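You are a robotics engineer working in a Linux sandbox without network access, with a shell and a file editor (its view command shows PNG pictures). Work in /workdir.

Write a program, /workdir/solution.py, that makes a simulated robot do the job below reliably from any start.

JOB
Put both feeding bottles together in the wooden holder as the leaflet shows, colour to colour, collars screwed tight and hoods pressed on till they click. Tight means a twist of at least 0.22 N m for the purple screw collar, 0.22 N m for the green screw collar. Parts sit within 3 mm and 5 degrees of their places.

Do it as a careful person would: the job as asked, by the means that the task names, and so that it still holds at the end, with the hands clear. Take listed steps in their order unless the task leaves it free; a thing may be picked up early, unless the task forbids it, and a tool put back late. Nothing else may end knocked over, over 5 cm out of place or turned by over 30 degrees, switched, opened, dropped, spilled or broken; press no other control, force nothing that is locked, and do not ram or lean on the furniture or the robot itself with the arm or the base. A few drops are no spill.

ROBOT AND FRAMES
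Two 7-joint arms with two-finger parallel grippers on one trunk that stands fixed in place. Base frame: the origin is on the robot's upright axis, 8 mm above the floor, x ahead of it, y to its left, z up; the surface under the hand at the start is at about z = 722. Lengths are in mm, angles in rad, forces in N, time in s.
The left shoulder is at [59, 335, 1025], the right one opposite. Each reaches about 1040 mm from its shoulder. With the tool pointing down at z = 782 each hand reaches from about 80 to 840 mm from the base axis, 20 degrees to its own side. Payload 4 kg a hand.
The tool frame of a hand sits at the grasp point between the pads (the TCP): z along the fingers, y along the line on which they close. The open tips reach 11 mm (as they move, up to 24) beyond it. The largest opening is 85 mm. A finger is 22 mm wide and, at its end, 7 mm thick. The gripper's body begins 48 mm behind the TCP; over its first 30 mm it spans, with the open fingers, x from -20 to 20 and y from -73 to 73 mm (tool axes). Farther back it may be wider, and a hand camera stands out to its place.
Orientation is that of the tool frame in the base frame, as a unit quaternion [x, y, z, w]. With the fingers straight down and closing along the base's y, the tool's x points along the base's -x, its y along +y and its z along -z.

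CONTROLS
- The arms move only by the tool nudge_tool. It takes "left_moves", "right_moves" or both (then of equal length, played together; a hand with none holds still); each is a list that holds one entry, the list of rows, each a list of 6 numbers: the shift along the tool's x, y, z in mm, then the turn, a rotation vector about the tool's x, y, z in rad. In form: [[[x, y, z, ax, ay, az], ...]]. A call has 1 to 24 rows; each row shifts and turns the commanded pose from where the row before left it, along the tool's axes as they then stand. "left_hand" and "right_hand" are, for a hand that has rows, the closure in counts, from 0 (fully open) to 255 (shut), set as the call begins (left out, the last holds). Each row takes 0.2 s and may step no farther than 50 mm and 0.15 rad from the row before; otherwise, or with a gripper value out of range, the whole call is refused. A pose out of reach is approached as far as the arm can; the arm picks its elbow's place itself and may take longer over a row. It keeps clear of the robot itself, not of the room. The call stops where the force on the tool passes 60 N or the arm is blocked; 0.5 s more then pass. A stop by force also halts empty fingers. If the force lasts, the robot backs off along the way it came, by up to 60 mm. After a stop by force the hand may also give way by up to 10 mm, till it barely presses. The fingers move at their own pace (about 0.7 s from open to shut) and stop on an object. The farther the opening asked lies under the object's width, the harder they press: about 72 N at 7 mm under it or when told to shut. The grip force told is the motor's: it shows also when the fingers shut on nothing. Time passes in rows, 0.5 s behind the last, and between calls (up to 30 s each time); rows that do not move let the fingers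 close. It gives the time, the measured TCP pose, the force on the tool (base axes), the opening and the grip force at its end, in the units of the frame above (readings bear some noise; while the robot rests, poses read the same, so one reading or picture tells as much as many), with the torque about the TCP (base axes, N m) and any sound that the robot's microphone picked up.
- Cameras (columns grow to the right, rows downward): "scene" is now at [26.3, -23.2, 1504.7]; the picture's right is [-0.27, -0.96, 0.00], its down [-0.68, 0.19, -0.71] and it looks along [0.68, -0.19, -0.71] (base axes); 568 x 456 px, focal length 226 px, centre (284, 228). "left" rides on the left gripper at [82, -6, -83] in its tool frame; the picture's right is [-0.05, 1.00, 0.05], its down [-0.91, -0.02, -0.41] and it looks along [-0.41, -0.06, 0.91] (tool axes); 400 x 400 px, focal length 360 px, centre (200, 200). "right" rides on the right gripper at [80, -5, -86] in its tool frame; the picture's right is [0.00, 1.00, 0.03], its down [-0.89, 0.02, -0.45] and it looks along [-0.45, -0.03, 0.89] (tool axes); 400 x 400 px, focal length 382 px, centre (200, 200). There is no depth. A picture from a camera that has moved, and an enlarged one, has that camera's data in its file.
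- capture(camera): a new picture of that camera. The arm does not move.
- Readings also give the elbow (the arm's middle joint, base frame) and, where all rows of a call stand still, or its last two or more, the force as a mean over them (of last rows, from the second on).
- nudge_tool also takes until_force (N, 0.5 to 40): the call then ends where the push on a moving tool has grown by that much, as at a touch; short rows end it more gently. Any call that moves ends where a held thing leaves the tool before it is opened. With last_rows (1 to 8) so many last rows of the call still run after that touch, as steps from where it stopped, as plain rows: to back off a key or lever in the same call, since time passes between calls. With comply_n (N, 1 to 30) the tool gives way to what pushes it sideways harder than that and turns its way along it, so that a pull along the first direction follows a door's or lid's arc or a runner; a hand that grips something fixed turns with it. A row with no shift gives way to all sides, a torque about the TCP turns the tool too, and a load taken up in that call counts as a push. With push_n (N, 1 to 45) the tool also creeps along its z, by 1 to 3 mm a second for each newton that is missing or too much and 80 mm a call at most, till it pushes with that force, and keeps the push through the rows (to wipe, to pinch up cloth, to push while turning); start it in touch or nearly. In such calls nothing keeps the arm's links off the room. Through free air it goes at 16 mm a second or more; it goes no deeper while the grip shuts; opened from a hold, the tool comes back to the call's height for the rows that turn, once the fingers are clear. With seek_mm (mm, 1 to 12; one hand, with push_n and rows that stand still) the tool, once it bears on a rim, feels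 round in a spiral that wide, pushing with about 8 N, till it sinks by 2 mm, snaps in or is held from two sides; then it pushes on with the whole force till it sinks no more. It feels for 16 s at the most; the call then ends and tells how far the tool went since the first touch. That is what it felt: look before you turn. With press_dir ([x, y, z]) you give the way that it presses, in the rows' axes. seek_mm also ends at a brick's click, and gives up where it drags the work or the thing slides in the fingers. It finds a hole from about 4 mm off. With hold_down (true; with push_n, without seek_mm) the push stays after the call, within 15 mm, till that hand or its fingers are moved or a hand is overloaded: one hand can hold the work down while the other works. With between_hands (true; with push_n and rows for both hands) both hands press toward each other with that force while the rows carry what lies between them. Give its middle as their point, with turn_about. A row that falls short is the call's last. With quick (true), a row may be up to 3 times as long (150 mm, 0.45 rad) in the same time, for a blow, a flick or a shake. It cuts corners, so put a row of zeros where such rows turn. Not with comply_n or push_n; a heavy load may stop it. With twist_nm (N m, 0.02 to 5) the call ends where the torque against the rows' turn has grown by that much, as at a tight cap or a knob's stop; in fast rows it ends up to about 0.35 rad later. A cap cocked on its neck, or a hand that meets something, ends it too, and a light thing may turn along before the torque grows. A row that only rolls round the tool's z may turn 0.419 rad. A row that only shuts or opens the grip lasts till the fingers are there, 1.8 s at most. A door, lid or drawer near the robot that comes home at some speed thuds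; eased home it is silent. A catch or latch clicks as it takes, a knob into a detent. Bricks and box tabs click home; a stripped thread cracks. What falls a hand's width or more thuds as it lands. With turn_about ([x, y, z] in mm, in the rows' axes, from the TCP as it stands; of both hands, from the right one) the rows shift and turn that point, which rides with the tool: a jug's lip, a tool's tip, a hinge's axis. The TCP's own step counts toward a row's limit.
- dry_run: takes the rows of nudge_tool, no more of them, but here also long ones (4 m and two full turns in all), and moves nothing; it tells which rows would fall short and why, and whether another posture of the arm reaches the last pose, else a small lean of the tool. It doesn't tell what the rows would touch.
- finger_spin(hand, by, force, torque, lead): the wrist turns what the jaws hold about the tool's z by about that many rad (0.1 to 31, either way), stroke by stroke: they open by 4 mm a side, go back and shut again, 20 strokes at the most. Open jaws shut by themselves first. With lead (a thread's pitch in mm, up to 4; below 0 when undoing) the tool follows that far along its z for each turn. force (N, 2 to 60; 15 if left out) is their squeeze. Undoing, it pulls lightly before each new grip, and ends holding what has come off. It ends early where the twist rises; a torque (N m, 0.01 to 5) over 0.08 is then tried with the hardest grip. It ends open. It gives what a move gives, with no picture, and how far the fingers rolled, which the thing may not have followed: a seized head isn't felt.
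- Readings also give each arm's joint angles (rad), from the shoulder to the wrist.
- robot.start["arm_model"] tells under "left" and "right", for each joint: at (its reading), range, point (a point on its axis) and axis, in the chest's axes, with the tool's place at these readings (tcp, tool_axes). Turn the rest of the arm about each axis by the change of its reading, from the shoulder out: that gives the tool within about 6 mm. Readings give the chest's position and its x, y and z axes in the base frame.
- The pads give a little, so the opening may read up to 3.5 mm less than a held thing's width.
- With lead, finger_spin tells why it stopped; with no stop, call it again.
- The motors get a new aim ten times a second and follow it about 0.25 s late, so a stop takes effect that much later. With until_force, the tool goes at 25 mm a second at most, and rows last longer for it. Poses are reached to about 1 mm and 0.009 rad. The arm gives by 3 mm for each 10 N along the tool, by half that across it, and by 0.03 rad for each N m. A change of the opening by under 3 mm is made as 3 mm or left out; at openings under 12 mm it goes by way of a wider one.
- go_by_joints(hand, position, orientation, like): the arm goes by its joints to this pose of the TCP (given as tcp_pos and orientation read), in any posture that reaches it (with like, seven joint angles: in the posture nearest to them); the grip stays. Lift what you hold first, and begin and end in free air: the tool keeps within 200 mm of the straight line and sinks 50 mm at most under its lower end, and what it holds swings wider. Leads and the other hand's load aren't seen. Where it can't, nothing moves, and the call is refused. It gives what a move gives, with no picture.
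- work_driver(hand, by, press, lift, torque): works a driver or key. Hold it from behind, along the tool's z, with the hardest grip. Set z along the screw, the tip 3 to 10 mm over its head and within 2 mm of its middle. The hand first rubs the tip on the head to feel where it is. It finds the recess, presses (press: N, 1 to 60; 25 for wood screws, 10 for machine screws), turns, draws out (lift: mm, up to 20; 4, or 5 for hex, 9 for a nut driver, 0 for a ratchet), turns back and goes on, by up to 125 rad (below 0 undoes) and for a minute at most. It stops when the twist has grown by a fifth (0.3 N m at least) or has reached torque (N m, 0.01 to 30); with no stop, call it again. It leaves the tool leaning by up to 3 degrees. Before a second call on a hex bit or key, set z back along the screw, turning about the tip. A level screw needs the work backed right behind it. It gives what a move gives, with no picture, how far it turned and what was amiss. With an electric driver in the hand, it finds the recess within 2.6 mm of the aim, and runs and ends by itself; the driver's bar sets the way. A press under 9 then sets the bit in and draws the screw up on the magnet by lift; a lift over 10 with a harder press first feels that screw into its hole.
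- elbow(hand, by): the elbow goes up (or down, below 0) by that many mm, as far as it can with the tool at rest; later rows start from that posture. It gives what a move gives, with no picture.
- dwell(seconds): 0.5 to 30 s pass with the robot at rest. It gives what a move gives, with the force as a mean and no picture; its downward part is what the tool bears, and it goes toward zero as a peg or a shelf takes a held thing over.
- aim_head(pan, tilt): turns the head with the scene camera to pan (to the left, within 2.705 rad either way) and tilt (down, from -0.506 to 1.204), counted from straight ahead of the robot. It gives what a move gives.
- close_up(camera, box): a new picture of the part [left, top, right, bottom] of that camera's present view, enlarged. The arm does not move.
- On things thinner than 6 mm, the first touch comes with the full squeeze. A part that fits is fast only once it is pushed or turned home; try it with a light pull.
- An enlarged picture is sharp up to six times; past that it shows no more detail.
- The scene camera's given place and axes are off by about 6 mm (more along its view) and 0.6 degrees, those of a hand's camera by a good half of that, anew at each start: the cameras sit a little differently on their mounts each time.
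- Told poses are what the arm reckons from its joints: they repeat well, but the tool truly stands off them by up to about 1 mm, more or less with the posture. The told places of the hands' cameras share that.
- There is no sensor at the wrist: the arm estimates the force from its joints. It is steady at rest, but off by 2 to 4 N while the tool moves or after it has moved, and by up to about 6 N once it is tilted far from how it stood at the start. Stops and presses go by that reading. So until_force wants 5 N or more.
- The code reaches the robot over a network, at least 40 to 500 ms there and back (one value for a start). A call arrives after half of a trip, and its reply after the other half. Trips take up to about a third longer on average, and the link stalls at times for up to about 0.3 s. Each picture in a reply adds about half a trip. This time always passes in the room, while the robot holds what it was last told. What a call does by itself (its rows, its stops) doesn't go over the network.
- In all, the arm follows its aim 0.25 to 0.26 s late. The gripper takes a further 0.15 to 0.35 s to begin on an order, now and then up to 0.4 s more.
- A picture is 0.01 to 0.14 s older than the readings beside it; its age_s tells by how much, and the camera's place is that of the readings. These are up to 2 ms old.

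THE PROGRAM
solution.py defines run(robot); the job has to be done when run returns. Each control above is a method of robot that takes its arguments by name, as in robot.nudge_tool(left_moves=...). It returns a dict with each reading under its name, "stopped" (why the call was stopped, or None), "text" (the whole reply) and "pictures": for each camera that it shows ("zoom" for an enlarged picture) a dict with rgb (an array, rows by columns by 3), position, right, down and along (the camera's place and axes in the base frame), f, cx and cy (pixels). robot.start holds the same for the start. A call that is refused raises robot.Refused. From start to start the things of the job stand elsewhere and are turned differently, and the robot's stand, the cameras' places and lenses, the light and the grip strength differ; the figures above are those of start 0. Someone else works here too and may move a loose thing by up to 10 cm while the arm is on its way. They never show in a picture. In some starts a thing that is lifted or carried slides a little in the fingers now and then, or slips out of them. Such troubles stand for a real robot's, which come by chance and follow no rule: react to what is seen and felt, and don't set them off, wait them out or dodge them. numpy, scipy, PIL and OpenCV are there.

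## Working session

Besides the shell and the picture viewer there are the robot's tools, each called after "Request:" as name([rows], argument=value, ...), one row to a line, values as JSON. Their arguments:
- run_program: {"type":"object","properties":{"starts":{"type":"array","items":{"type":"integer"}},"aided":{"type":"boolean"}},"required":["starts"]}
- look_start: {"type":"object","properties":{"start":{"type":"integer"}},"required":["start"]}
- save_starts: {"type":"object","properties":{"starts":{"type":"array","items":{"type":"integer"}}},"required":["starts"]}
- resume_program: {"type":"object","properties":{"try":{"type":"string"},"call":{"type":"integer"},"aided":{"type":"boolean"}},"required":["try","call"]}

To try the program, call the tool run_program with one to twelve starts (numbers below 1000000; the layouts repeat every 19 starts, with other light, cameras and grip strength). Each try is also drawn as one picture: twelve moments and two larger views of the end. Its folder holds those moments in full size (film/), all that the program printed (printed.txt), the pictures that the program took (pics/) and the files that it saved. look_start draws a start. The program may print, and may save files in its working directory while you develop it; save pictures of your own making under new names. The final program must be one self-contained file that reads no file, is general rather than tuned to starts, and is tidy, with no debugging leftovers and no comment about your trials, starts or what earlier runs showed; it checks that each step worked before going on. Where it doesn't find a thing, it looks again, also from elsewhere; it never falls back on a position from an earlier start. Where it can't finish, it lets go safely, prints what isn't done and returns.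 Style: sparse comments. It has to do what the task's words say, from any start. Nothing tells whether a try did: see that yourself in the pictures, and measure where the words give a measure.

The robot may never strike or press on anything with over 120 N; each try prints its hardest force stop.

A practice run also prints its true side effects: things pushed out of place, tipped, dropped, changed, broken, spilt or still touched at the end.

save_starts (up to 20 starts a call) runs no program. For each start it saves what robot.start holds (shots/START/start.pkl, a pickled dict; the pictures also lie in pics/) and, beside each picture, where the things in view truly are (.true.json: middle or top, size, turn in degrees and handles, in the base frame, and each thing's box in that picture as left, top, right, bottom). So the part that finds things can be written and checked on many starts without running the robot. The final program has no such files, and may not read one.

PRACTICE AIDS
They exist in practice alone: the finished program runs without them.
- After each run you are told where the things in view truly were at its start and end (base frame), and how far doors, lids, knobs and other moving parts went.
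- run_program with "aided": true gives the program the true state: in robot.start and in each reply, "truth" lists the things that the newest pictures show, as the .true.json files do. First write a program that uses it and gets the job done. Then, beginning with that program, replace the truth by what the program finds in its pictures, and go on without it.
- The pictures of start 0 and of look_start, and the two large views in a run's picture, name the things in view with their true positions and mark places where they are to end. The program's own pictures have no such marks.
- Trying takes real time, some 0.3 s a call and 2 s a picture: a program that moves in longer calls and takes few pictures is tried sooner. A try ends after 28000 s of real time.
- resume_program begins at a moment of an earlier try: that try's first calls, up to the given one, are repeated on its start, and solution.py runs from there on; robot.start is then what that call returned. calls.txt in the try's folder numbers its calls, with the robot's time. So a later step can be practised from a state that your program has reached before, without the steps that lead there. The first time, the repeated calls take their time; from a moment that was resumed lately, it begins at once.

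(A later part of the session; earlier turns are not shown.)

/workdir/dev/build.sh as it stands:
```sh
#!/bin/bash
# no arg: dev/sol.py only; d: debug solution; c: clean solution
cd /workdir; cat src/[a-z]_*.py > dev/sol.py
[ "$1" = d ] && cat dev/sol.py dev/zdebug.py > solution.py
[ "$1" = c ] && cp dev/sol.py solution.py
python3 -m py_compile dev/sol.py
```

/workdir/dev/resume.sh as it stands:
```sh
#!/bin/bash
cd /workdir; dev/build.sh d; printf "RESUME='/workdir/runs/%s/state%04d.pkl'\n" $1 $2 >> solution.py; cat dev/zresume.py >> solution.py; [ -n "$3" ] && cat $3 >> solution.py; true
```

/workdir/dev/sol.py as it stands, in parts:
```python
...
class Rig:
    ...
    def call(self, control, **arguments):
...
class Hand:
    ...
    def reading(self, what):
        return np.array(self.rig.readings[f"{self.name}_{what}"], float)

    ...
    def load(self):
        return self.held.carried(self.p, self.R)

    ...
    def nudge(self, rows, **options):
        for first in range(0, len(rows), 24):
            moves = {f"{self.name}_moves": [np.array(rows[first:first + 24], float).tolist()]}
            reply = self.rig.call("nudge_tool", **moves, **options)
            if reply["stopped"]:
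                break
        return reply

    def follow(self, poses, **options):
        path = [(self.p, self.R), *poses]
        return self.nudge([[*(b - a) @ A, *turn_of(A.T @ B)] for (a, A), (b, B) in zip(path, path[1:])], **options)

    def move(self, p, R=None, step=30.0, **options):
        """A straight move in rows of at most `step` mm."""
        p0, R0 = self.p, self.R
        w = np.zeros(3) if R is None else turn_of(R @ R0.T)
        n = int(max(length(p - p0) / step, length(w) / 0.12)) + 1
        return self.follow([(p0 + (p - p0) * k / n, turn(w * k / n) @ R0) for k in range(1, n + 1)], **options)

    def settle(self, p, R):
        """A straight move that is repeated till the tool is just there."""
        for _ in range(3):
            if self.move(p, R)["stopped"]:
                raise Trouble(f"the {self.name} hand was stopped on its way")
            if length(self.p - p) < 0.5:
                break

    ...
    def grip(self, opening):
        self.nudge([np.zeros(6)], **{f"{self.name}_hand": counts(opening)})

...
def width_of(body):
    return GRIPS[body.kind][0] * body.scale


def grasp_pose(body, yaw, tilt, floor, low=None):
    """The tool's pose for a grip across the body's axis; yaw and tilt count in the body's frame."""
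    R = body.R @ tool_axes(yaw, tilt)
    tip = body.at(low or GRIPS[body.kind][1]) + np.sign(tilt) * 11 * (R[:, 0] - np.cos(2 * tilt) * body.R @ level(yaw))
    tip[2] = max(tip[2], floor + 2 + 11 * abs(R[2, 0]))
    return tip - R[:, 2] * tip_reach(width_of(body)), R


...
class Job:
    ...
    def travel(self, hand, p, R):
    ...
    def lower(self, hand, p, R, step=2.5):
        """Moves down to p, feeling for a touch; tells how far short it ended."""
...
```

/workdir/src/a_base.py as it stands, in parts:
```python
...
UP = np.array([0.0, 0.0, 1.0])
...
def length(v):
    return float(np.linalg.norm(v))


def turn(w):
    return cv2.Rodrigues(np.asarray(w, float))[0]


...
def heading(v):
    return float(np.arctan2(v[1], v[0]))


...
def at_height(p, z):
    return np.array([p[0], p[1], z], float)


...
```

```bash
cd /workdir && sed -n 220,227p runs/022_start0/calls.txt | cut -c1-400; ls runs/022_start0 | grep -v "^f0" | head -30; cat dev/t10.py; cat dev/zresume.py; grep -n "grip ->" runs/021_start0/log.txt | head -40
```

```text
220 339.1 s nudge_tool
221 339.9 s nudge_tool
222 340.8 s nudge_tool
223 342.2 s nudge_tool
224 343.2 s nudge_tool
225 344.4 s nudge_tool
226 345.7 s nudge_tool
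227 349.6 s go_by_joints
calls.txt
film
film.png
log.txt
pics
printed.txt
solution.py
state0259.pkl
state0287.pkl
state0316.pkl
state0400.pkl
state0426.pkl
state0515.pkl
state0549.pkl
state0589.pkl
from vt import *
import time,types
def setup(n):
    D=data(n); T=D['scene']['truth']; s=T[0]['size'][0]/190; v=mosaic(D)
    v=v.cropped(v.project(np.array([720,-60,730.])),np.array([720,330]))
    job=Job(types.SimpleNamespace(start=D['start'])); t=job.table; t.scale=s; t.z=T[0]['foot_top_z'][0]; t.take_in(v); return job
if __name__=='__main__':
  for n in range(19,27):
    job=setup(n); t=job.table; out=[]; t0=time.time()
    for kind,colour in itertools.product(ORDER,sorted(COLOURS,key=lambda c:-t.seat('bottle',c)[0])):
        seat,stack=t.seat(kind,colour),t.stacks[colour]; side=np.sign(seat[1]-t.holder.p[1])
        body=max([b for b in t.loose if b.sort==sort_of(kind,colour)],key=lambda b:side*b.p[1])
        rise=max(b.top[2] for b in [t.holder,*stack])-seat[2]+45
        (c,h,tilt,y,gy),ap=job.plan.carry(body,body.posed(seat,np.eye(3)),stack,rise)
        if c<ap+.6 or kind=='tube': out.append('%s:%s %.2f c%.1f'%(kind[:2],h.name[0],tilt,c))
        else: o=job.plan.stopover(body); out.append('%s:VIA %s %.2f c%.1f'%(kind[:2],o[1].name[0],o[2],o[0]))
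        t.loose.remove(body); stack.append(body.posed(seat,np.eye(3)))
        if kind=='collar':
            try: c,(h,hy,ht),(y,tl,st)=job.plan.screwing(stack); out.append('[c%.1f help %s %.0f %.2f; %.0f %.2f %.0f]'%(c,h.name[0],np.degrees(wrap(hy)),ht,np.degrees(wrap(y)),tl,np.degrees(st)))
            except Trouble: out.append('[NONE]')
    print(n,'%.0fs'%(time.time()-t0),' | '.join(out))
S=pickle.load(open(RESUME,'rb'))
def init(self,robot):
    import types
    G['job']=self; G['n']=int(RESUME[-8:-4]); st=dict(pickle.load(open('/workdir/shots/0/start.pkl','rb')))
    _init(self,types.SimpleNamespace(start=st)); self.rig.robot=robot; self.rig.call('dwell',seconds=.5)
    B=lambda x:x and Body(*x); t=self.table
    for h,e,l in zip(self.hands,S['err'],S['lens']): h.camera_error=e; h.lens=View(h.lens.rgb,*l)
    self.head_error=S['head']; t.z=S['z']; t.scale=S['scale']; t.rim=S['rim']; t.holder=B(S['holder']); t.stand=B(S['stand'])
    t.loose=[B(b) for b in S['loose']]; t.stacks={c:[B(b) for b in s] for c,s in S['stacks'].items()}
    f=np.unpackbits(S['clutter'])[:CELLS[...,0].size].reshape(CELLS.shape[:3])>0; t.clutter=ndimage.distance_transform_edt(~f)*CELL-CELL/2
    self.marks=[0,0]; self.fast=[b for c,s in t.stacks.items() for b in s[4:] if b.p[2]<t.seat(b.kind,c,HOME)[2]+2]
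Job.__init__=init
Job.begin=lambda s:None
21:32    grip -> right asked 70.2 got 70.5 F 0
25:42    grip -> right asked 43.7 got 49.1 F 42
31:53    grip -> right asked 70.2 got 69.9 F 0
38:56    grip -> right asked 70.2 got 69.9 F 0
42:69    grip -> right asked 43.7 got 49.7 F 42
47:81    grip -> right asked 70.2 got 70.5 F 0
54:85    grip -> right asked 41.6 got 41.6 F 0
58:98    grip -> right asked 15.1 got 21.3 F 42
63:109    grip -> right asked 41.6 got 41.1 F 0
70:112    grip -> right asked 41.6 got 41.1 F 0
74:123    grip -> right asked 15.1 got 21.6 F 44
79:134    grip -> right asked 41.6 got 41.1 F 0
86:137    grip -> right asked 34.5 got 34.3 F 0
90:150    grip -> right asked 8.0 got 14.3 F 43
95:162    grip -> right asked 34.5 got 34.8 F 0
102:166    grip -> right asked 34.5 got 34.8 F 0
106:176    grip -> right asked 8.0 got 14.3 F 42
111:187    grip -> right asked 34.5 got 34.8 F 0
118:191    grip -> right asked 46.6 got 46.8 F 0
122:201    grip -> right asked 20.1 got 21.6 F 12
133:216    grip -> left asked 100.3 got 85.3 F 0
139:226    grip -> right asked 46.6 got 46.0 F 0
144:236    grip -> right asked 46.6 got 46.0 F 0
148:239    grip -> right asked 61.0 got 60.8 F 0
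149:241    grip -> left asked 100.3 got 85.3 F 0
154:249    grip -> right asked 46.6 got 45.5 F 0
158:258    grip -> right asked 20.1 got 22.1 F 12
163:262    grip -> left asked 100.3 got 85.3 F 0
167:269    grip -> right asked 46.6 got 46.3 F 0
172:279    grip -> right asked 46.6 got 46.3 F 0
176:288    grip -> right asked 20.1 got 22.1 F 12
184:298    grip -> right asked 46.6 got 46.3 F 0
185:302    grip -> left asked 100.3 got 85.3 F 0
190:310    grip -> right asked 46.6 got 46.3 F 0
194:318    grip -> right asked 20.1 got 21.6 F 14
199:324    grip -> left asked 100.3 got 85.3 F 0
203:332    grip -> right asked 46.6 got 46.0 F 0
208:343    grip -> right asked 46.6 got 46.0 F 0
212:353    grip -> right asked 20.1 got 22.1 F 11
```

```bash
cd /workdir && ls dev; cat dev/lib0.py | head -70; for r in 009 010 011 012 013; do echo == $r; cut -c1-170 runs/${r}_start0/printed.txt | tail -22; done
```

```text
__pycache__
build.sh
cal.pkl
groups.pkl
kin0.py
lg
lib0.py
mont.py
resume.sh
sol.py
t1.py
t10.py
t2.py
t3.py
t4.py
t5.py
t6.py
t7.py
t8.py
t9.py
vt.py
x0.py
zdebug.py
zresume.py
import numpy as np, pickle, time, os
from scipy.spatial.transform import Rotation as Rot
def Rz(a): return Rot.from_rotvec([0,0,a]).as_matrix()
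def Ry(a): return Rot.from_rotvec([0,a,0]).as_matrix()
DOWN=np.diag([-1.,1,-1])
def ori(yaw,tilt=0,roll=0):
    return Rz(yaw)@Ry(-tilt)@DOWN@Rz(roll)
class B:
    def __init__(s,robot):
        s.robot=robot; s.r=robot.start; s.n=0
    def call(s,name,show=False,**k):
        s.n+=1
        r=getattr(s.robot,name)(**k)
        if 'left_tcp_pos' in r: s.r=r
        if show or r.get('stopped'):
            keep=[l for l in r['text'].split('\n') if not any(w in l for w in('chest','head pan','elbow:','joint angles','joints allow','mean force','stops so far','orientation','clock'))]
            if isinstance(show,str): keep=[l for l in keep if not l.startswith('left_' if show=='right' else 'right_')]
            print(s.n,name,' | '.join(keep).replace('right_','').replace('left_','').replace('the force on the tool changed by as much as was asked; the commanded pose now lies on the row',''))
        return r
    def pose(s,h):
        return np.array(s.r[h+'_tcp_pos']),Rot.from_quat(s.r[h+'_orientation']).as_matrix()
    def move(s,h,p=None,R=None,step=45,grip=None,still=0,show=False,**k):
        p0,R0=s.pose(h)
        p=p0 if p is None else np.array(p,float); R=R0 if R is None else R
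        w=Rot.from_matrix(R0.T@R).as_rotvec()
        n=int(max(1,np.ceil(np.linalg.norm(p-p0)/step),np.ceil(np.linalg.norm(w)/.14)))
        rows=[]
        for i in range(n):
            Ri=R0@Rot.from_rotvec(w*i/n).as_matrix()
            rows.append([*map(float,Ri.T@(p-p0)/n),*map(float,w/n)])
        rows+=[[0.]*6]*still
        if grip is not None: k[h+'_hand']=int(grip)
        for i in range(0,len(rows),24):
            r=s.call('nudge_tool',show=show and h,**{h+'_moves':[rows[i:i+24]]},**k)
            if r['stopped']: break
        return r
    def rows(s,h,rows,grip=None,show=True,**k):
        if grip is not None: k[h+'_hand']=int(grip)
        return s.call('nudge_tool',show=show and h,**{h+'_moves':[rows]},**k)
    def grip(s,h,c,show=True): return s.rows(h,[[0.]*6],grip=c,show=show)
    def truth(s,name,near=None):
        c=[o for o in s.r['truth'] if name in o['name']]
        if near is not None: c.sort(key=lambda o:np.hypot(*(np.array(o['centre'][:2])-near[:2])))
        return c[0]
    def zoom(s,h,P,size):
        c=s.call('capture',camera=h)['pictures'][h]
        d=np.array(P)-c['position']; z=d@c['along']
        u=c['cx']+c['f']*(d@c['right'])/z; v=c['cy']+c['f']*(d@c['down'])/z
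        a=max(34,size/2*c['f']/z)
        H,W=c['rgb'].shape[:2]
        return s.call('close_up',camera=h,box=[int(max(0,u-a)),int(max(0,v-a)),int(min(W,u+a)),int(min(H,v+a))])
def expm(w):
    a=np.linalg.norm(w)
    if a<1e-12: return np.eye(3)
    x,y,z=np.asarray(w)/a; K=np.array([[0,-z,y],[z,0,-x],[-y,x,0]])
    return np.eye(3)+np.sin(a)*K+(1-np.cos(a))*K@K
class Kin:
    def __init__(s,start,h):
        m=start['arm_model'][h]; o=np.array(start['chest position']); A=np.array(start['chest axes']).T
        s.q0=np.array(m['at']); s.lim=np.array(m['range'])
        s.pt=np.array(m['point'])@A.T+o; s.ax=np.array(m['axis'])@A.T
        s.ax/=np.linalg.norm(s.ax,axis=1)[:,None]
        s.p=A@np.array(m['tcp'])+o; s.R=A@np.array(m['tool_axes']).T
    def fk(s,q):
        R=np.eye(3);t=np.zeros(3);P=[];X=[]
        for i in range(7):
            P.append(R@s.pt[i]+t);X.append(R@s.ax[i])
            E=expm(s.ax[i]*(q[i]-s.q0[i])); t=t+R@(s.pt[i]-E@s.pt[i]); R=R@E
        return R@s.p+t,R@s.R,np.array(P),np.array(X)
    def ik(s,p,R,q,n=60):
== 009
     [('holder', [661.0, -291.0, 740.0], -108.0, 0), ('bottle', [676.0, -245.0, 791.0], -161.0, 0), ('collar', [676.0, -246.0, 847.0], -3.0, 0)]
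5 nudge_tool tcp_pos: [676.3, -244.0, 861.4] | contact_force: [-0.3, -0.3, -0.9] | ft_torque: [-0.2, -0.19, 0.1] | grip_width: 44.7 | grip_force: 41.9
     [('holder', [661.0, -291.0, 740.0], -108.0, 0), ('bottle', [676.0, -245.0, 791.0], -161.0, 0), ('collar', [676.0, -245.0, 847.0], -25.0, 0)]
6 nudge_tool tcp_pos: [675.8, -244.3, 861.3] | contact_force: [0.0, 0.6, 0.5] | ft_torque: [-0.12, -0.21, -0.04] | grip_width: 44.7 | grip_force: 41.2
     [('holder', [661.0, -291.0, 740.0], -108.0, 0), ('bottle', [676.0, -246.0, 791.0], -164.0, 0), ('collar', [675.0, -246.0, 847.0], -48.0, 0)]
7 nudge_tool tcp_pos: [677.5, -244.2, 861.1] | contact_force: [-8.7, -1.3, 31.5] | still pressing with: 35 | ft_torque: [-0.12, 0.22, -0.04] | grip_width: 44.7 | grip_for
     [('holder', [661.0, -291.0, 740.0], -108.0, 0), ('bottle', [676.0, -246.0, 791.0], -164.0, 0), ('collar', [677.0, -245.0, 846.0], -48.0, 0)]
8 nudge_tool tcp_pos: [679.6, -244.2, 846.2] | contact_force: [2.0, 0.0, 11.3] | ft_torque: [-0.09, 0.15, 0.11] | grip_width: 55.9 | grip_force: 0.0
9 nudge_tool tcp_pos: [678.3, -244.3, 846.7] | contact_force: [-1.2, -0.4, 13.0] | ft_torque: [-0.03, 0.01, -0.14] | grip_width: 55.9 | grip_force: 0.1
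10 nudge_tool tcp_pos: [678.0, -244.8, 846.7] | contact_force: [-1.2, -0.3, 12.4] | ft_torque: [-0.1, -0.06, -0.05] | grip_width: 45.2 | grip_force: 69.7
11 nudge_tool tcp_pos: [678.5, -244.7, 847.0] | contact_force: [-2.5, -0.4, 2.7] | ft_torque: [-0.04, -0.1, -0.01] | grip_width: 45.2 | grip_force: 70.3 | stopped in row 
     [('holder', [661.0, -291.0, 740.0], -108.0, 0), ('bottle', [678.0, -245.0, 791.0], -162.0, 1), ('collar', [678.0, -245.0, 847.0], 147.0, 2)]
12 nudge_tool tcp_pos: [679.1, -245.2, 847.3] | contact_force: [-2.5, 0.2, 2.4] | ft_torque: [-0.08, -0.02, 0.08] | grip_width: 44.7 | grip_force: 69.3 | stopped in row 6
     [('holder', [661.0, -291.0, 740.0], -108.0, 0), ('bottle', [678.0, -245.0, 791.0], -164.0, 1), ('collar', [679.0, -245.0, 847.0], 144.0, 2)]
13 nudge_tool tcp_pos: [679.4, -245.1, 847.4] | contact_force: [-2.5, 0.3, 4.2] | ft_torque: [-0.22, 0.03, -0.02] | grip_width: 44.7 | grip_force: 70.2 | stopped in row 7
     [('holder', [661.0, -291.0, 740.0], -108.0, 0), ('bottle', [678.0, -245.0, 791.0], -169.0, 2), ('collar', [679.0, -245.0, 847.0], 139.0, 2)]
14 nudge_tool tcp_pos: [679.3, -244.7, 847.2] | contact_force: [-1.6, 0.8, 3.7] | ft_torque: [-0.23, 0.13, 0.14] | grip_width: 44.7 | grip_force: 70.1 | stopped in row 7 
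     [('holder', [661.0, -291.0, 740.0], -108.0, 0), ('bottle', [678.0, -245.0, 791.0], -173.0, 2), ('collar', [679.0, -245.0, 847.0], 136.0, 2)]
15 nudge_tool tcp_pos: [679.5, -245.0, 847.3] | contact_force: [-1.3, 0.9, 3.8] | ft_torque: [0.01, 0.13, 0.03] | grip_width: 44.7 | grip_force: 69.7 | stopped in row 7 (
     [('holder', [661.0, -291.0, 740.0], -108.0, 0), ('bottle', [678.0, -245.0, 791.0], -177.0, 2), ('collar', [679.0, -245.0, 847.0], 131.0, 2)]
16 nudge_tool tcp_pos: [679.5, -245.2, 847.5] | contact_force: [-1.3, 1.3, 3.4] | ft_torque: [-0.04, 0.28, 0.08] | grip_width: 44.7 | grip_force: 69.8 | stopped in row 7 
     [('holder', [661.0, -291.0, 740.0], -108.0, 0), ('bottle', [678.0, -246.0, 791.0], 179.0, 2), ('collar', [680.0, -245.0, 847.0], 127.0, 2)]
== 010
4 861.6 -1.8 -0.02 [('bottle', 791.0, -160.0), ('collar', 847.0, 60.0)]
5 861.4 0.1 -0.03 [('bottle', 791.0, -160.0), ('collar', 847.0, 31.0)]
6 861.4 -1.0 -0.04 [('bottle', 791.0, -161.0), ('collar', 847.0, 3.0)]
7 861.4 -0.9 0.12 [('bottle', 791.0, -161.0), ('collar', 847.0, -26.0)]
8 861.6 0.1 0.16 [('bottle', 791.0, -162.0), ('collar', 847.0, -54.0)]
9 861.6 -1.2 -0.05 [('bottle', 791.0, -162.0), ('collar', 847.0, -83.0)]
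10 861.6 -0.7 0.03 [('bottle', 791.0, -162.0), ('collar', 847.0, -112.0)]
11 861.6 -1.6 0.05 [('bottle', 791.0, -163.0), ('collar', 847.0, -141.0)]
12 861.4 -0.8 0.06 [('bottle', 791.0, -163.0), ('collar', 847.0, -169.0)]
13 861.5 -0.3 -0.04 [('bottle', 791.0, -163.0), ('collar', 847.0, 162.0)]
14 finger_spin tcp_pos: [676.0, -244.1, 861.3] | contact_force: [0.6, 1.3, 0.4] | ft_torque: [-0.33, 0.1, 0.11] | grip_width: 66.8 | grip_force: 0.0 | fingers rolled: 7.9
14 861.3 0.4 0.11 [('bottle', 791.0, -171.0), ('collar', 847.0, 64.0)]
15 finger_spin tcp_pos: [676.0, -245.1, 860.6] | contact_force: [0.6, 0.2, -0.2] | ft_torque: [-0.3, 0.0, -0.01] | grip_width: 66.8 | grip_force: 0.1 | fingers rolled: 7.
15 860.6 -0.2 -0.01 [('bottle', 791.0, 176.0), ('collar', 847.0, -34.0)]
== 011
3 nudge_tool tcp_pos: [530.2, 227.5, 748.0] | contact_force: [0.7, 1.0, -0.7] | ft_torque: [-0.05, 0.04, 0.15] | grip_width: 44.7 | grip_force: 41.7
collar [ 673.01163634 -247.6798983   862.3       ]
9 nudge_tool tcp_pos: [673.2, -248.0, 874.1] | contact_force: [-1.2, 0.8, -0.8] | ft_torque: [-0.19, -0.23, -0.01] | grip_width: 44.7 | grip_force: 41.8 | stopped in row 
9 874.1 -0.8 -0.01 [('bottle', 791.0, -159.0), ('collar', 858.0, -81.0)]
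10 nudge_tool tcp_pos: [674.1, -247.7, 873.5] | contact_force: [-0.7, 1.1, -0.8] | ft_torque: [-0.27, -0.13, 0.11] | grip_width: 44.7 | grip_force: 41.1 | stopped in row 
10 873.5 -0.8 0.11 [('bottle', 791.0, -160.0), ('collar', 858.0, -81.0)]
11 873.7 -0.7 0.07 [('bottle', 791.0, -160.0), ('collar', 855.0, -76.0)]
14 873.1 0.0 -0.07 [('bottle', 791.0, -160.0), ('collar', 855.0, -76.0)]
15 873.1 -0.6 0.01 [('bottle', 791.0, 172.0), ('collar', 855.0, -105.0)]
16 873.1 -1.2 0.04 [('bottle', 791.0, 143.0), ('collar', 855.0, -133.0)]
17 873.1 -0.5 0.0 [('bottle', 791.0, 114.0), ('collar', 855.0, -162.0)]
18 873.2 0.8 0.18 [('bottle', 791.0, 86.0), ('collar', 855.0, 169.0)]
19 873.3 -0.7 -0.01 [('bottle', 791.0, 57.0), ('collar', 855.0, 141.0)]
20 873.2 -0.3 0.19 [('bottle', 791.0, 30.0), ('collar', 855.0, 112.0)]
21 873.2 -0.8 0.06 [('bottle', 791.0, 2.0), ('collar', 855.0, 84.0)]
22 873.5 -0.8 -0.08 [('bottle', 791.0, -27.0), ('collar', 855.0, 55.0)]
23 873.4 -0.3 -0.02 [('bottle', 791.0, -55.0), ('collar', 855.0, 26.0)]
24 873.3 -0.2 0.17 [('bottle', 791.0, -84.0), ('collar', 855.0, -3.0)]
25 finger_spin tcp_pos: [674.3, -244.1, 872.7] | contact_force: [0.1, 0.0, 0.3] | ft_torque: [-0.14, -0.02, 0.07] | grip_width: 64.5 | grip_force: 0.0 | fingers rolled: 7
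25 872.7 0.3 0.07 [('bottle', 791.0, -125.0), ('collar', 854.0, -101.0)]
26 finger_spin tcp_pos: [674.3, -244.9, 872.9] | contact_force: [0.1, 1.0, -0.8] | ft_torque: [-0.47, 0.0, 0.04] | grip_width: 64.5 | grip_force: 0.0 | fingers rolled: 7.
26 872.9 -0.8 0.04 [('bottle', 791.0, -165.0), ('collar', 854.0, 160.0)]
== 012
0 [675.7, -243.9, 873.2] 0.0 -0.07 2.304 [('bo', 791.0, -160.0, 0), ('co', 855.0, -76.0, 0)] 
1 [676.4, -244.1, 872.2] 9.9 0.08 1.234 [('bo', 791.0, -160.0, 0), ('co', 854.0, -145.0, 0)] 
2 [678.0, -244.2, 871.8] 22.0 0.17 0.162 [('bo', 791.0, -161.0, 0), ('co', 854.0, 147.0, 0)] 
3 [678.4, -245.3, 870.7] 30.2 0.1 -0.915 [('bo', 790.0, -161.0, 0), ('co', 853.0, 78.0, 0)] 
4 [677.7, -244.9, 869.9] 39.2 0.02 -2.005 [('bo', 790.0, -161.0, 0), ('co', 852.0, 9.0, 0)] 
8 nudge_tool tcp_pos: [399.8, 600.1, 1050.0] | contact_force: [-0.7, -0.3, 0.6] | ft_torque: [-0.21, -0.1, -0.04] | grip_width: 85.3 | grip_force: 0.1 | tcp_pos: [678.2, 
8 [678.2, -244.7, 847.1] 1.6 0.3 -1.295 [('bo', 791.0, 64.0, 0), ('co', 852.0, 174.0, 0)] stopped in row 20 (right hand): the torque grew by
== 013
1 run [676.2, -244.3, 872.9] -0.6 0.09 2.131 [('bo', 791.0, -156.0), ('co', 855.0, -87.0)] stopped in row 6 ( []
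5 run [677.4, -243.8, 872.2] 0.1 0.13 0.393 [('bo', 791.0, -156.0), ('co', 854.0, 162.0)] stopped in row 13  []
10 run [677.7, -244.8, 869.8] -0.5 0.03 -0.55 [('bo', 791.0, -153.0), ('co', 853.0, 34.0)] stopped in row 15  []
15 run [678.4, -245.1, 868.6] 0.5 0.16 1.285 [('bo', 791.0, -150.0), ('co', 852.0, -8.0)] stopped in row 8 ( []
20 run [677.4, -244.5, 867.4] -0.2 0.08 0.164 [('bo', 791.0, -150.0), ('co', 851.0, -123.0)] stopped in row 13  []
25 run [678.7, -244.5, 866.5] -0.1 0.07 1.918 [('bo', 791.0, -146.0), ('co', 851.0, -132.0)] stopped in row 6 ( []
29 run [678.8, -245.1, 866.1] -0.8 0.19 1.684 [('bo', 791.0, -145.0), ('co', 851.0, -146.0)] stopped in row 6 ( []
34 run [679.1, -244.6, 863.5] -0.1 0.24 -2.299 [('bo', 791.0, -150.0), ('co', 849.0, -61.0)] stopped in row 24  []
40 0.1 [679.2, -245.2, 862.3] 44.1 0.1 1.157 [('bo', 790.0, -150.0), ('co', 848.0, -96.0)]  []
45 0.15 [680.1, -244.7, 862.3] 43.3 0.0 0.621 [('bo', 791.0, -151.0), ('co', 848.0, -130.0)]  []
50 0.2 [681.6, -244.1, 862.1] 43.7 -0.04 0.082 [('bo', 791.0, -152.0), ('co', 847.0, -165.0)]  []
55 0.25 [685.1, -243.4, 863.2] 2.0 0.08 -0.154 [('bo', 791.0, -152.0), ('co', 848.0, 179.0)] stopped in row 11  []
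60 0.3 [689.2, -245.1, 862.9] 2.5 -0.12 -0.393 [('bo', 791.0, -158.0), ('co', 848.0, 163.0)] stopped in row 12  []
65 0.35 [693.0, -245.0, 862.3] 1.8 0.06 -0.408 [('bo', 791.0, -160.0), ('co', 848.0, 161.0)] stopped in row 3 ( []
70 0.4 [699.9, -249.0, 861.0] 2.3 0.04 -0.553 [('bo', 792.0, -162.0), ('co', 848.0, 159.0)] stopped in row 7 ( []
75 0.5 [711.3, -252.4, 808.8] 3.6 0.06 -0.951 [('bo', 792.0, -167.0), ('co', 849.0, 154.0)] stopped in row 19  []
80 0.6 [719.2, -253.5, 813.2] 44.2 0.17 -1.456 [('bo', 795.0, -179.0), ('co', 850.0, 144.0)]  []
85 0.8 [722.4, -252.4, 746.9] 42.0 0.19 -1.969 [('bo', 793.0, -171.0), ('co', 849.0, 152.0)]  []
```

```bash
cd /workdir && cat > dev/x1.py <<'EOF'
def run(robot):
    job=Job(robot); t=job.table; hand=job.hands[1]; rig=job.rig
    collar=t.stacks['purple'][-1]
    def T():
        tr=rig.call('capture',camera='right')['truth']; out=[]
        for n in('holder','bottle','collar'):
            c=[o for o in tr if n in o['name'].split()[-1]]
            if c:
                o=min(c,key=lambda o:length(np.array(o['centre'][:2])-collar.p[:2])); out.append((n[0],o['centre'],o['turn'],o['tilt']))
        return out
    def tq(n=8):
        v=[]
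        for i in range(n):
            r=rig.call('dwell',seconds=.5); v.append(r['right_ft_torque'])
        v=np.array(v); return 'tq %s sd %.3f F %s p %s'%(v.mean(0),v[:,2].std(),r['right_contact_force'],hand.p)
    hand.grip(width_of(collar)+12)
    out=heading(collar.p-hand.shoulder)
    p,R=grasp_pose(collar,out+2.5,0,t.z)
    job.travel(hand,p+UP*65,R); hand.settle(p+UP*40,R); job.lower(hand,p,R,5); hand.settle(p,R)
    print(rig.call('dwell',seconds=2)['text'][:1500])
    def push(F,off=np.zeros(3)):
        for i in range(12):
            f=hand.reading('contact_force')[2]
            if abs(f-F)<3 and length((collar.p+off-hand.p)[:2])<.7: break
            hand.move(hand.p+at_height(.8*(collar.p+off-hand.p),np.clip((f-F)*.25,-5,5)))
    for s in range(3):
        hand.grip(0); print(s,'gripped',tq(4),T())
        push(20 if s!=1 else 48); print('  pushed',tq(),T())
        hand.nudge([[0,0,.13,0,0,.25]]*(20 if s<2 else 14)); print('  turned',tq(),T())
        if s==2: break
        push(0); hand.grip(width_of(collar)+12); hand.nudge([[0,0,0,0,0,-.4]]*12+[[0,0,0,0,0,-.2]])
    push(48); print('pushed',tq(),T())
    for k in range(6):
        hand.nudge([[0,0,0,0,0,.05]]*6); print(' k',k,tq(),T())
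    push(0); hand.grip(width_of(collar)+12); hand.nudge([[0,0,0,0,0,-.4]]*10); hand.grip(0)
    print('gripped',tq(),T())
    push(48); print('pushed',tq(),T())
    for k in range(2):
        hand.nudge([[0,0,0,0,0,.05]]*6); print(' k',k,tq(),T())
    for d in (2,3,4):
        hand.move(hand.p+t.holder.R[:,0]*-1.2)
        poses=[(hand.p,turn(-UP*a)@hand.R) for a in np.arange(1,7)*.05]
        hand.follow(poses); print(' d',d,tq(),T())
EOF
dev/resume.sh 022_start0 316 dev/x1.py; python3 - <<'EOF'
import json;print(json.load(open('/workdir/shots/0/pics/000_scene.true.json')).__repr__()[:500])
EOF
```

```text
{'time_s': 0.0, 'things': [{'name': 'bottle holder', 'centre': [661.0, -291.0, 740.0], 'size': [183.0, 83.0, 35.0], 'yaw': -108.0, 'tilt': 0, 'foot_top_z': [722.0, 757.0], 'box': [282, 229, 324, 248]}, {'name': 'purple feeding bottle', 'centre': [708.0, -120.0, 781.0], 'size': [50.0, 50.0, 117.0], 'yaw': -160.0, 'tilt': 0, 'foot_top_z': [722.0, 840.0], 'box': [256, 220, 268, 245]}, {'name': 'vent insert', 'centre': [692.0, -547.0, 732.0], 'size': [34.0, 34.0, 19.0], 'yaw': -44.0, 'tilt': 0, 'foo
```

```bash
cd /workdir && sed -i "s/o\['turn'\]/o['yaw']/" dev/x1.py && dev/resume.sh 022_start0 316 dev/x1.py
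```

```text
(no output)
```

Request:
resume_program(try="022_start0", call=316, aided=true)

```text
start 0: the program ran to its end; ended at 782 s after 296 calls; force stops 0; side effects: fb collar1 is still touched; picture: runs/023_start0/film.png
truly, at the start (base frame, mm): bottle holder middle [661.0, -291.0, 740.0], turned -108.0 degrees; purple feeding bottle middle [708.0, -120.0, 781.0], turned -160.0 degrees; vent insert middle [692.0, -547.0, 732.0], turned -44.0 degrees; vent tube middle [711.0, 200.0, 776.0], turned -41.0 degrees; latex teat middle [582.0, -2.0, 745.0], turned -78.0 degrees; green feeding bottle middle [604.0, 222.0, 781.0], turned -10.0 degrees; vent insert middle [531.0, -200.0, 732.0], turned 100.0 degrees; vent tube middle [703.0, 153.0, 776.0], turned 67.0 degrees; latex teat middle [690.0, -6.0, 745.0], turned -16.0 degrees; purple screw collar middle [535.0, 230.0, 732.0], turned -81.0 degrees; purple bottle hood middle [526.0, -506.0, 748.0], turned 28.0 degrees; green screw collar middle [581.0, 115.0, 732.0], turned 89.0 degrees; green bottle hood middle [493.0, 96.0, 748.0], turned -167.0 degrees; tube stand middle [707.0, 177.0, 740.0], turned -99.0 degrees
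truly, at the end (base frame, mm): bottle holder middle [663.0, -290.0, 740.0], turned -109.0 degrees; purple feeding bottle middle [679.0, -244.0, 790.0], turned 62.0 degrees; vent tube middle [679.0, -244.0, 822.0], turned 154.0 degrees; latex teat middle [620.0, 60.0, 745.0], turned -91.0 degrees; green feeding bottle middle [647.0, -336.0, 791.0], turned -55.0 degrees; vent insert middle [680.0, -243.0, 851.0], turned -20.0 degrees; latex teat middle [647.0, -335.0, 873.0], turned -46.0 degrees; purple screw collar middle [680.0, -244.0, 847.0], turned 6.0 degrees; purple bottle hood middle [526.0, -506.0, 748.0], turned 28.0 degrees; green screw collar middle [581.0, 115.0, 732.0], turned 89.0 degrees; green bottle hood middle [493.0, 96.0, 748.0], turned -167.0 degrees; leaflet middle [957.0, -227.0, 855.0], turned -77.0 degrees; tube stand middle [706.0, 175.0, 740.0], turned -100.0 degrees
.0, 847.0], 179.0, 1)]
 k 1 tq [-0.21  0.43  0.19] sd 0.008 F [-2.4, -3.9, 47.0] p [ 675.8 -244.8  856. ] [('h', [662.0, -290.0, 740.0], -108.0, 0), ('b', [676.0, -244.0, 790.0], 179.0, 1), ('c', [675.0, -243.0, 847.0], 161.0, 1)]
 k 2 tq [-0.14  0.74 -0.  ] sd 0.003 F [-0.6, -4.7, 45.6] p [ 675.4 -244.7  855.8] [('h', [662.0, -290.0, 740.0], -108.0, 0), ('b', [676.0, -243.0, 790.0], 179.0, 1), ('c', [676.0, -243.0, 847.0], 145.0, 1)]
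 k 3 tq [-0.07  0.39 -0.05] sd 0.010 F [-1.3, -3.3, 45.5] p [ 675.1 -244.7  855.7] [('h', [662.0, -290.0, 740.0], -108.0, 0), ('b', [676.0, -243.0, 790.0], 177.0, 0), ('c', [676.0, -243.0, 847.0], 127.0, 1)]
 k 4 tq [-0.09  0.37 -0.03] sd 0.013 F [-1.4, -3.9, 45.1] p [ 675.5 -244.   855.5] [('h', [662.0, -290.0, 740.0], -108.0, 0), ('b', [677.0, -243.0, 790.0], 166.0, 0), ('c', [677.0, -243.0, 847.0], 110.0, 0)]
 k 5 tq [-0.19  0.13 -0.08] sd 0.009 F [-3.0, -2.2, 44.5] p [ 675.2 -243.8  855.3] [('h', [662.0, -290.0, 740.0], -108.0, 0), ('b', [677.0, -243.0, 790.0], 149.0, 0), ('c', [677.0, -243.0, 847.0], 93.0, 0)]
gripped tq [-0.26  0.01  0.09] sd 0.003 F [-0.1, 0.3, 0.1] p [ 674.3 -245.   851.9] [('h', [662.0, -290.0, 740.0], -108.0, 0), ('b', [675.0, -244.0, 791.0], 148.0, 1), ('c', [674.0, -244.0, 848.0], 92.0, 1)]
pushed tq [-0.27  0.69  0.07] sd 0.025 F [-4.9, -2.9, 45.1] p [ 676.9 -243.7  850.6] [('h', [662.0, -290.0, 740.0], -108.0, 0), ('b', [677.0, -243.0, 790.0], 148.0, 1), ('c', [677.0, -243.0, 847.0], 92.0, 1)]
 k 0 tq [ 0.11  0.43 -0.03] sd 0.017 F [-6.2, -3.1, 44.6] p [ 676.8 -243.1  850.7] [('h', [662.0, -290.0, 740.0], -108.0, 0), ('b', [678.0, -243.0, 790.0], 131.0, 1), ('c', [677.0, -242.0, 847.0], 75.0, 1)]
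 k 1 tq [-0.04  0.61  0.01] sd 0.030 F [-5.2, -2.3, 44.9] p [ 677.3 -242.9  850.5] [('h', [662.0, -290.0, 740.0], -108.0, 0), ('b', [678.0, -243.0, 790.0], 114.0, 1), ('c', [678.0, -242.0, 847.0], 58.0, 1)]
 d 2 tq [0.07 0.43 0.03] sd 0.017 F [-5.7, -2.1, 44.5] p [ 677.3 -243.6  850.6] [('h', [662.0, -290.0, 740.0], -109.0, 0), ('b', [679.0, -244.0, 790.0], 97.0, 0), ('c', [679.0, -243.0, 847.0], 41.0, 0)]
 d 3 tq [0.13 0.29 0.08] sd 0.014 F [-5.6, -0.1, 43.3] p [ 677.6 -242.8  850.6] [('h', [663.0, -290.0, 740.0], -109.0, 0), ('b', [679.0, -243.0, 790.0], 80.0, 1), ('c', [679.0, -243.0, 847.0], 24.0, 1)]
 d 4 tq [0.16 0.15 0.03] sd 0.014 F [-4.1, 2.1, 43.8] p [ 677.9 -242.9  850.5] [('h', [663.0, -290.0, 740.0], -109.0, 0), ('b', [679.0, -244.0, 790.0], 62.0, 0), ('c', [680.0, -244.0, 847.0], 6.0, 0)]
```

```bash
cd /workdir && cut -c1-250 runs/023_start0/printed.txt | head -48; for r in 016 017 018; do echo == $r; cut -c1-200 runs/${r}_start0/printed.txt | tail -25; done
```

```text
clock: 473.9
left_tcp_pos: [330.0, 519.4, 1059.2]
left_orientation: [0.955, 0.296, 0.001, 0.001]
left_contact_force: [-1.2, -0.3, 1.1]
left_mean force: [-1.14, -0.35, 1.07]
left_ft_torque: [-0.18, -0.04, -0.07]
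left_grip_width: 85.3
left_grip_force: 0.0
left_joint angles: [-0.51, 0.054, 0.113, 1.761, -0.007, 1.325, 0.023]
left_elbow: [77.9, 346.1, 1445.1]
right_tcp_pos: [676.2, -244.1, 869.6]
right_orientation: [0.253, 0.968, -0.001, 0.001]
right_contact_force: [-0.4, 0.6, -0.3]
right_mean force: [-0.4, 0.59, -0.28]
right_ft_torque: [-0.26, 0.11, 0.07]
right_grip_width: 56.4
right_grip_force: 0.0
right_joint angles: [0.127, 0.894, -0.023, 1.035, 0.021, 1.215, 2.482]
right_elbow: [385.9, -294.0, 1289.2]
chest position: [0.1, 0.1, 1024.6]
chest axes: [[1.0, 0.0, 0.0], [0.0, 1.0, 0.0], [0.0, 0.0, 1.0]]
head pan, tilt: [0.0, 0.901]
0 gripped tq [-0.26  0.12  0.07] sd 0.000 F [-0.3, 0.6, -0.2] p [ 676.2 -244.2  869.8] [('h', [661.0, -291.0, 740.0], -108.0, 0), ('b', [675.0, -245.0, 791.0], -177.0, 0), ('c', [675.0, -245.0, 855.0], -111.0, 0)]
  pushed tq [-0.33  0.32  0.06] sd 0.005 F [-1.1, -0.5, 17.3] p [ 677.  -244.4  869.4] [('h', [661.0, -291.0, 740.0], -108.0, 0), ('b', [676.0, -245.0, 790.0], -177.0, 0), ('c', [676.0, -245.0, 855.0], -111.0, 0)]
  turned tq [-0.32 -0.1   0.05] sd 0.016 F [0.6, 1.0, 17.5] p [ 676.3 -244.6  866.7] [('h', [661.0, -291.0, 740.0], -108.0, 0), ('b', [676.0, -246.0, 790.0], -179.0, 0), ('c', [676.0, -246.0, 852.0], -37.0, 0)]
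1 gripped tq [-0.04  0.26 -0.08] sd 0.005 F [0.9, 0.2, -0.3] p [ 674.9 -244.4  864.5] [('h', [661.0, -291.0, 740.0], -108.0, 0), ('b', [675.0, -245.0, 791.0], -179.0, 0), ('c', [675.0, -245.0, 852.0], -37.0, 0)]
  pushed tq [-0.42  0.68 -0.05] sd 0.005 F [-5.3, -0.6, 45.1] p [ 677.1 -244.2  863.9] [('h', [661.0, -291.0, 740.0], -108.0, 0), ('b', [677.0, -245.0, 790.0], -179.0, 0), ('c', [677.0, -245.0, 852.0], -37.0, 0)]
  turned tq [-0.04  0.62  0.18] sd 0.005 F [-5.7, -0.3, 42.9] p [ 677.8 -244.6  860.8] [('h', [661.0, -291.0, 740.0], -108.0, 0), ('b', [678.0, -245.0, 790.0], -180.0, 0), ('c', [678.0, -245.0, 849.0], 36.0, 0)]
2 gripped tq [-0.03 -0.25  0.03] sd 0.005 F [-0.6, -0.3, -0.8] p [ 673.8 -243.8  859. ] [('h', [661.0, -291.0, 740.0], -108.0, 0), ('b', [675.0, -246.0, 791.0], -179.0, 0), ('c', [675.0, -246.0, 850.0], 36.0, 0)]
  pushed tq [-0.22 -0.05  0.03] sd 0.005 F [-5.5, 0.5, 17.2] p [ 676.6 -243.6  858.6] [('h', [661.0, -291.0, 740.0], -108.0, 0), ('b', [678.0, -245.0, 790.0], -179.0, 0), ('c', [678.0, -246.0, 849.0], 36.0, 0)]
  turned tq [-0.06  0.03  0.18] sd 0.005 F [-1.6, -0.2, 16.7] p [ 679.1 -245.8  856.4] [('h', [661.0, -291.0, 740.0], -108.0, 0), ('b', [677.0, -245.0, 790.0], 180.0, 0), ('c', [677.0, -244.0, 847.0], -164.0, 0)]
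pushed tq [-0.3   0.49  0.1 ] sd 0.010 F [0.2, -4.5, 45.2] p [ 676.5 -244.5  856.5] [('h', [661.0, -291.0, 740.0], -108.0, 0), ('b', [676.0, -244.0, 790.0], 180.0, 1), ('c', [675.0, -243.0, 847.0], -164.0, 1)]
 k 0 tq [-0.29  0.15 -0.01] sd 0.005 F [-1.0, -4.4, 43.9] p [ 676.3 -244.8  856.3] [('h', [661.0, -291.0, 740.0], -108.0, 0), ('b', [676.0, -244.0, 790.0], 179.0, 1), ('c', [675.0, -244.0, 847.0], 179.0, 1)]
 k 1 tq [-0.21  0.43  0.19] sd 0.008 F [-2.4, -3.9, 47.0] p [ 675.8 -244.8  856. ] [('h', [662.0, -290.0, 740.0], -108.0, 0), ('b', [676.0, -244.0, 790.0], 179.0, 1), ('c', [675.0, -243.0, 847.0], 161.0, 1)]
 k 2 tq [-0.14  0.74 -0.  ] sd 0.003 F [-0.6, -4.7, 45.6] p [ 675.4 -244.7  855.8] [('h', [662.0, -290.0, 740.0], -108.0, 0), ('b', [676.0, -243.0, 790.0], 179.0, 1), ('c', [676.0, -243.0, 847.0], 145.0, 1)]
 k 3 tq [-0.07  0.39 -0.05] sd 0.010 F [-1.3, -3.3, 45.5] p [ 675.1 -244.7  855.7] [('h', [662.0, -290.0, 740.0], -108.0, 0), ('b', [676.0, -243.0, 790.0], 177.0, 0), ('c', [676.0, -243.0, 847.0], 127.0, 1)]
 k 4 tq [-0.09  0.37 -0.03] sd 0.013 F [-1.4, -3.9, 45.1] p [ 675.5 -244.   855.5] [('h', [662.0, -290.0, 740.0], -108.0, 0), ('b', [677.0, -243.0, 790.0], 166.0, 0), ('c', [677.0, -243.0, 847.0], 110.0, 0)]
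 k 5 tq [-0.19  0.13 -0.08] sd 0.009 F [-3.0, -2.2, 44.5] p [ 675.2 -243.8  855.3] [('h', [662.0, -290.0, 740.0], -108.0, 0), ('b', [677.0, -243.0, 790.0], 149.0, 0), ('c', [677.0, -243.0, 847.0], 93.0, 0)]
gripped tq [-0.26  0.01  0.09] sd 0.003 F [-0.1, 0.3, 0.1] p [ 674.3 -245.   851.9] [('h', [662.0, -290.0, 740.0], -108.0, 0), ('b', [675.0, -244.0, 791.0], 148.0, 1), ('c', [674.0, -244.0, 848.0], 92.0, 1)]
pushed tq [-0.27  0.69  0.07] sd 0.025 F [-4.9, -2.9, 45.1] p [ 676.9 -243.7  850.6] [('h', [662.0, -290.0, 740.0], -108.0, 0), ('b', [677.0, -243.0, 790.0], 148.0, 1), ('c', [677.0, -243.0, 847.0], 92.0, 1)]
 k 0 tq [ 0.11  0.43 -0.03] sd 0.017 F [-6.2, -3.1, 44.6] p [ 676.8 -243.1  850.7] [('h', [662.0, -290.0, 740.0], -108.0, 0), ('b', [678.0, -243.0, 790.0], 131.0, 1), ('c', [677.0, -242.0, 847.0], 75.0, 1)]
 k 1 tq [-0.04  0.61  0.01] sd 0.030 F [-5.2, -2.3, 44.9] p [ 677.3 -242.9  850.5] [('h', [662.0, -290.0, 740.0], -108.0, 0), ('b', [678.0, -243.0, 790.0], 114.0, 1), ('c', [678.0, -242.0, 847.0], 58.0, 1)]
 d 2 tq [0.07 0.43 0.03] sd 0.017 F [-5.7, -2.1, 44.5] p [ 677.3 -243.6  850.6] [('h', [662.0, -290.0, 740.0], -109.0, 0), ('b', [679.0, -244.0, 790.0], 97.0, 0), ('c', [679.0, -243.0, 847.0], 41.0, 0)]
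 d 3 tq [0.13 0.29 0.08] sd 0.014 F [-5.6, -0.1, 43.3] p [ 677.6 -242.8  850.6] [('h', [663.0, -290.0, 740.0], -109.0, 0), ('b', [679.0, -243.0, 790.0], 80.0, 1), ('c', [679.0, -243.0, 847.0], 24.0, 1)]
 d 4 tq [0.16 0.15 0.03] sd 0.014 F [-4.1, 2.1, 43.8] p [ 677.9 -242.9  850.5] [('h', [663.0, -290.0, 740.0], -109.0, 0), ('b', [679.0, -244.0, 790.0], 62.0, 0), ('c', [680.0, -244.0, 847.0], 6.0, 0)]
== 016
[669.3, -240.6, 802.7] [ 669.25846259 -240.58279682  803.35973714] [0.579, 1.4, -0.562, 1.375, -0.262, -1.127, 0.649] None
8 {'2.84 times; it has an f, cx and cy of its own': ''}
Traceback (most recent call last):
  File "solution.py", line 113, in run
    b.move(h,[*H,z],tool(.3)); b.grip(h,255)
    ~~~~~~^^^^^^^^^^^^^^^^^^^
  File "solution.py", line 23, in move
    p0,R0=s.pose(h)
          ~~~~~~^^^
  File "solution.py", line 21, in pose
    return np.array(s.r[h+'_tcp_pos']),Rot.from_quat(s.r[h+'_orientation']).as_matrix()
                    ~~~^^^^^^^^^^^^^^
KeyError: 'right_tcp_pos'
== 017
[669.3, -240.6, 802.7] [ 669.25846259 -240.58279682  803.35973714] [0.579, 1.4, -0.562, 1.375, -0.262, -1.127, 0.649] None
10 run [676.5, -243.8, 871.9] 0.9 0.06 -0.03 -1.25 [(791.0, -160.0), (854.0, -173.0)] 
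14 run [676.3, -243.8, 872.0] 1.3 -0.1 -0.25 -1.25 [(791.0, -160.0), (853.0, 90.0)] 
18 run [676.4, -243.8, 870.8] 2.2 -0.1 -0.27 -1.246 [(791.0, -160.0), (852.0, -7.0)] 
22 run [676.4, -243.8, 869.4] 1.6 0.16 -0.38 -1.234 [(791.0, -160.0), (851.0, -103.0)] 
26 run [676.5, -243.7, 868.0] -0.5 0.14 -0.2 -1.246 [(791.0, -160.0), (851.0, 160.0)] 
30 run [676.4, -244.1, 866.9] 0.1 0.03 -0.13 -1.237 [(791.0, -160.0), (850.0, 63.0)] 
34 run [676.7, -243.5, 867.1] 2.4 0.16 -0.11 -1.248 [(791.0, -160.0), (849.0, -33.0)] 
38 run [676.3, -243.7, 867.4] 2.4 0.14 -0.24 -1.239 [(791.0, -160.0), (848.0, -130.0)] 
42 run [676.3, -244.5, 865.9] -0.8 0.0 -0.08 -0.819 [(791.0, -161.0), (847.0, 160.0)]  row 10 
46 0.3 [676.7, -244.7, 866.8] -0.5 0.02 -0.26 0.229 [(791.0, -162.0), (847.0, 160.0)]  row 3 (
47 0.3 [676.7, -244.9, 866.8] 0.3 -0.05 -0.19 0.22 [(791.0, -162.0), (847.0, 159.0)]  row 3 (
48 0.4 [676.5, -245.0, 866.8] -0.8 -0.03 -0.07 0.202 [(791.0, -163.0), (847.0, 158.0)]  row 3 (
49 0.4 [676.2, -245.0, 866.7] -0.6 -0.14 -0.22 0.19 [(791.0, -164.0), (847.0, 157.0)]  row 3 (
50 0.5 [676.1, -245.0, 866.7] -1.6 -0.21 -0.28 0.168 [(791.0, -165.0), (847.0, 156.0)]  row 3 (
51 0.5 [676.0, -245.1, 866.7] -1.3 -0.2 -0.22 0.15 [(791.0, -167.0), (847.0, 155.0)]  row 3 (
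52 0.6 [676.0, -245.3, 866.7] -1.3 -0.17 -0.33 0.129 [(791.0, -168.0), (847.0, 153.0)]  row 3 (
53 0.7 [675.8, -245.3, 866.7] 0.4 -0.08 -0.32 0.108 [(791.0, -169.0), (847.0, 152.0)]  row 3 (
54 0.8 [675.8, -245.5, 866.7] -0.4 -0.07 -0.4 0.084 [(791.0, -171.0), (847.0, 150.0)]  row 3 (
55 0.9 [675.7, -245.6, 866.8] -0.4 0.04 -0.13 0.056 [(791.0, -173.0), (847.0, 149.0)]  row 4 (
56 1 [675.4, -245.7, 866.8] -1.1 0.03 -0.42 0.019 [(791.0, -175.0), (847.0, 146.0)]  row 4 (
57 1.2 [675.0, -245.5, 866.7] -0.7 0.05 -0.2 -0.021 [(791.0, -177.0), (847.0, 144.0)]  row 4 (
58 1.5 [674.5, -245.7, 866.6] -0.9 0.1 0.01 -0.066 [(791.0, 180.0), (847.0, 141.0)]  row 4 (
== 018
16 10 [676.4, -244.0, 885.9] [1.1, -0.1, 0.3] 52.6 46.3 [([678.0, -245.0, 882.0], [856.0, 908.0], 0)]  row 3 (
17 15 [677.1, -244.0, 885.8] [0.9, -0.7, 0.6] 53.0 46.3 [([678.0, -245.0, 882.0], [856.0, 908.0], 0)]  row 4 (
18 20 [677.0, -243.9, 885.6] [0.7, 0.6, 1.4] 52.5 46.3 [([678.0, -245.0, 882.0], [856.0, 908.0], 0)]  row 5 (
19 {'heard': 'snap'}
19 25 [676.5, -244.5, 879.4] [0.2, 0.7, 1.1] 52.5 46.3 [([678.0, -245.0, 876.0], [849.0, 902.0], 0)]  row 6 (
20 30 [677.0, -244.2, 878.9] [-5.8, -1.0, 26.9] 52.7 46.3 [([678.0, -245.0, 875.0], [849.0, 901.0], 0)] 
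21 35 [678.8, -244.0, 878.6] [-11.3, -1.9, 51.7] 52.9 46.3 [([681.0, -245.0, 875.0], [848.0, 902.0], 2)] 
22 {'stops so far': '1, the hardest at 64 N'}
22 40 [680.9, -244.4, 878.8] [-0.9, 0.4, 3.4] 69.8 46.3 [([683.0, -245.0, 876.0], [849.0, 904.0], 3)]  row 3 (
23 {'stops so far': '1, the hardest at 64 N'}
24 {'stops so far': '1, the hardest at 64 N'}
24  [676.5, -244.1, 948.0] [0.8, 0.2, -0.5] 0.0 64.7 [([676.0, -246.0, 876.0], [850.0, 901.0], 0)] 
25 {'stops so far': '1, the hardest at 64 N'}
26 {'stops so far': '1, the hardest at 64 N'}
26 6 [676.9, -243.9, 925.6] [-1.6, 0.4, 0.4] 61.6 0.0 [([677.0, -245.0, 876.0], [849.0, 902.0], 0)]  row 7 (
27 {'stops so far': '1, the hardest at 64 N'}
27 10 [677.3, -244.1, 925.7] [-0.3, 0.5, 0.3] 62.1 0.0 [([677.0, -246.0, 876.0], [849.0, 902.0], 0)]  row 3 (
28 {'stops so far': '1, the hardest at 64 N'}
28 20 [677.6, -243.9, 925.7] [-0.2, 0.9, 2.4] 62.0 0.0 [([678.0, -245.0, 876.0], [849.0, 902.0], 0)]  row 5 (
29 {'stops so far': '1, the hardest at 64 N'}
29 30 [679.5, -244.1, 926.4] [-2.4, 0.4, 4.6] 61.6 0.0 [([680.0, -245.0, 876.0], [849.0, 902.0], 1)]  row 7 (
30 {'stops so far': '1, the hardest at 64 N'}
30 40 [679.4, -244.0, 926.4] [-0.9, 0.6, 4.2] 62.1 0.0 [([680.0, -245.0, 876.0], [849.0, 902.0], 1)]  row 8 (
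31 {'stops so far': '1, the hardest at 64 N'}
31  [676.1, -245.0, 947.8] [0.3, 1.0, -0.8] 57.4 0.0 [([677.0, -246.0, 876.0], [850.0, 902.0], 0)] 
```

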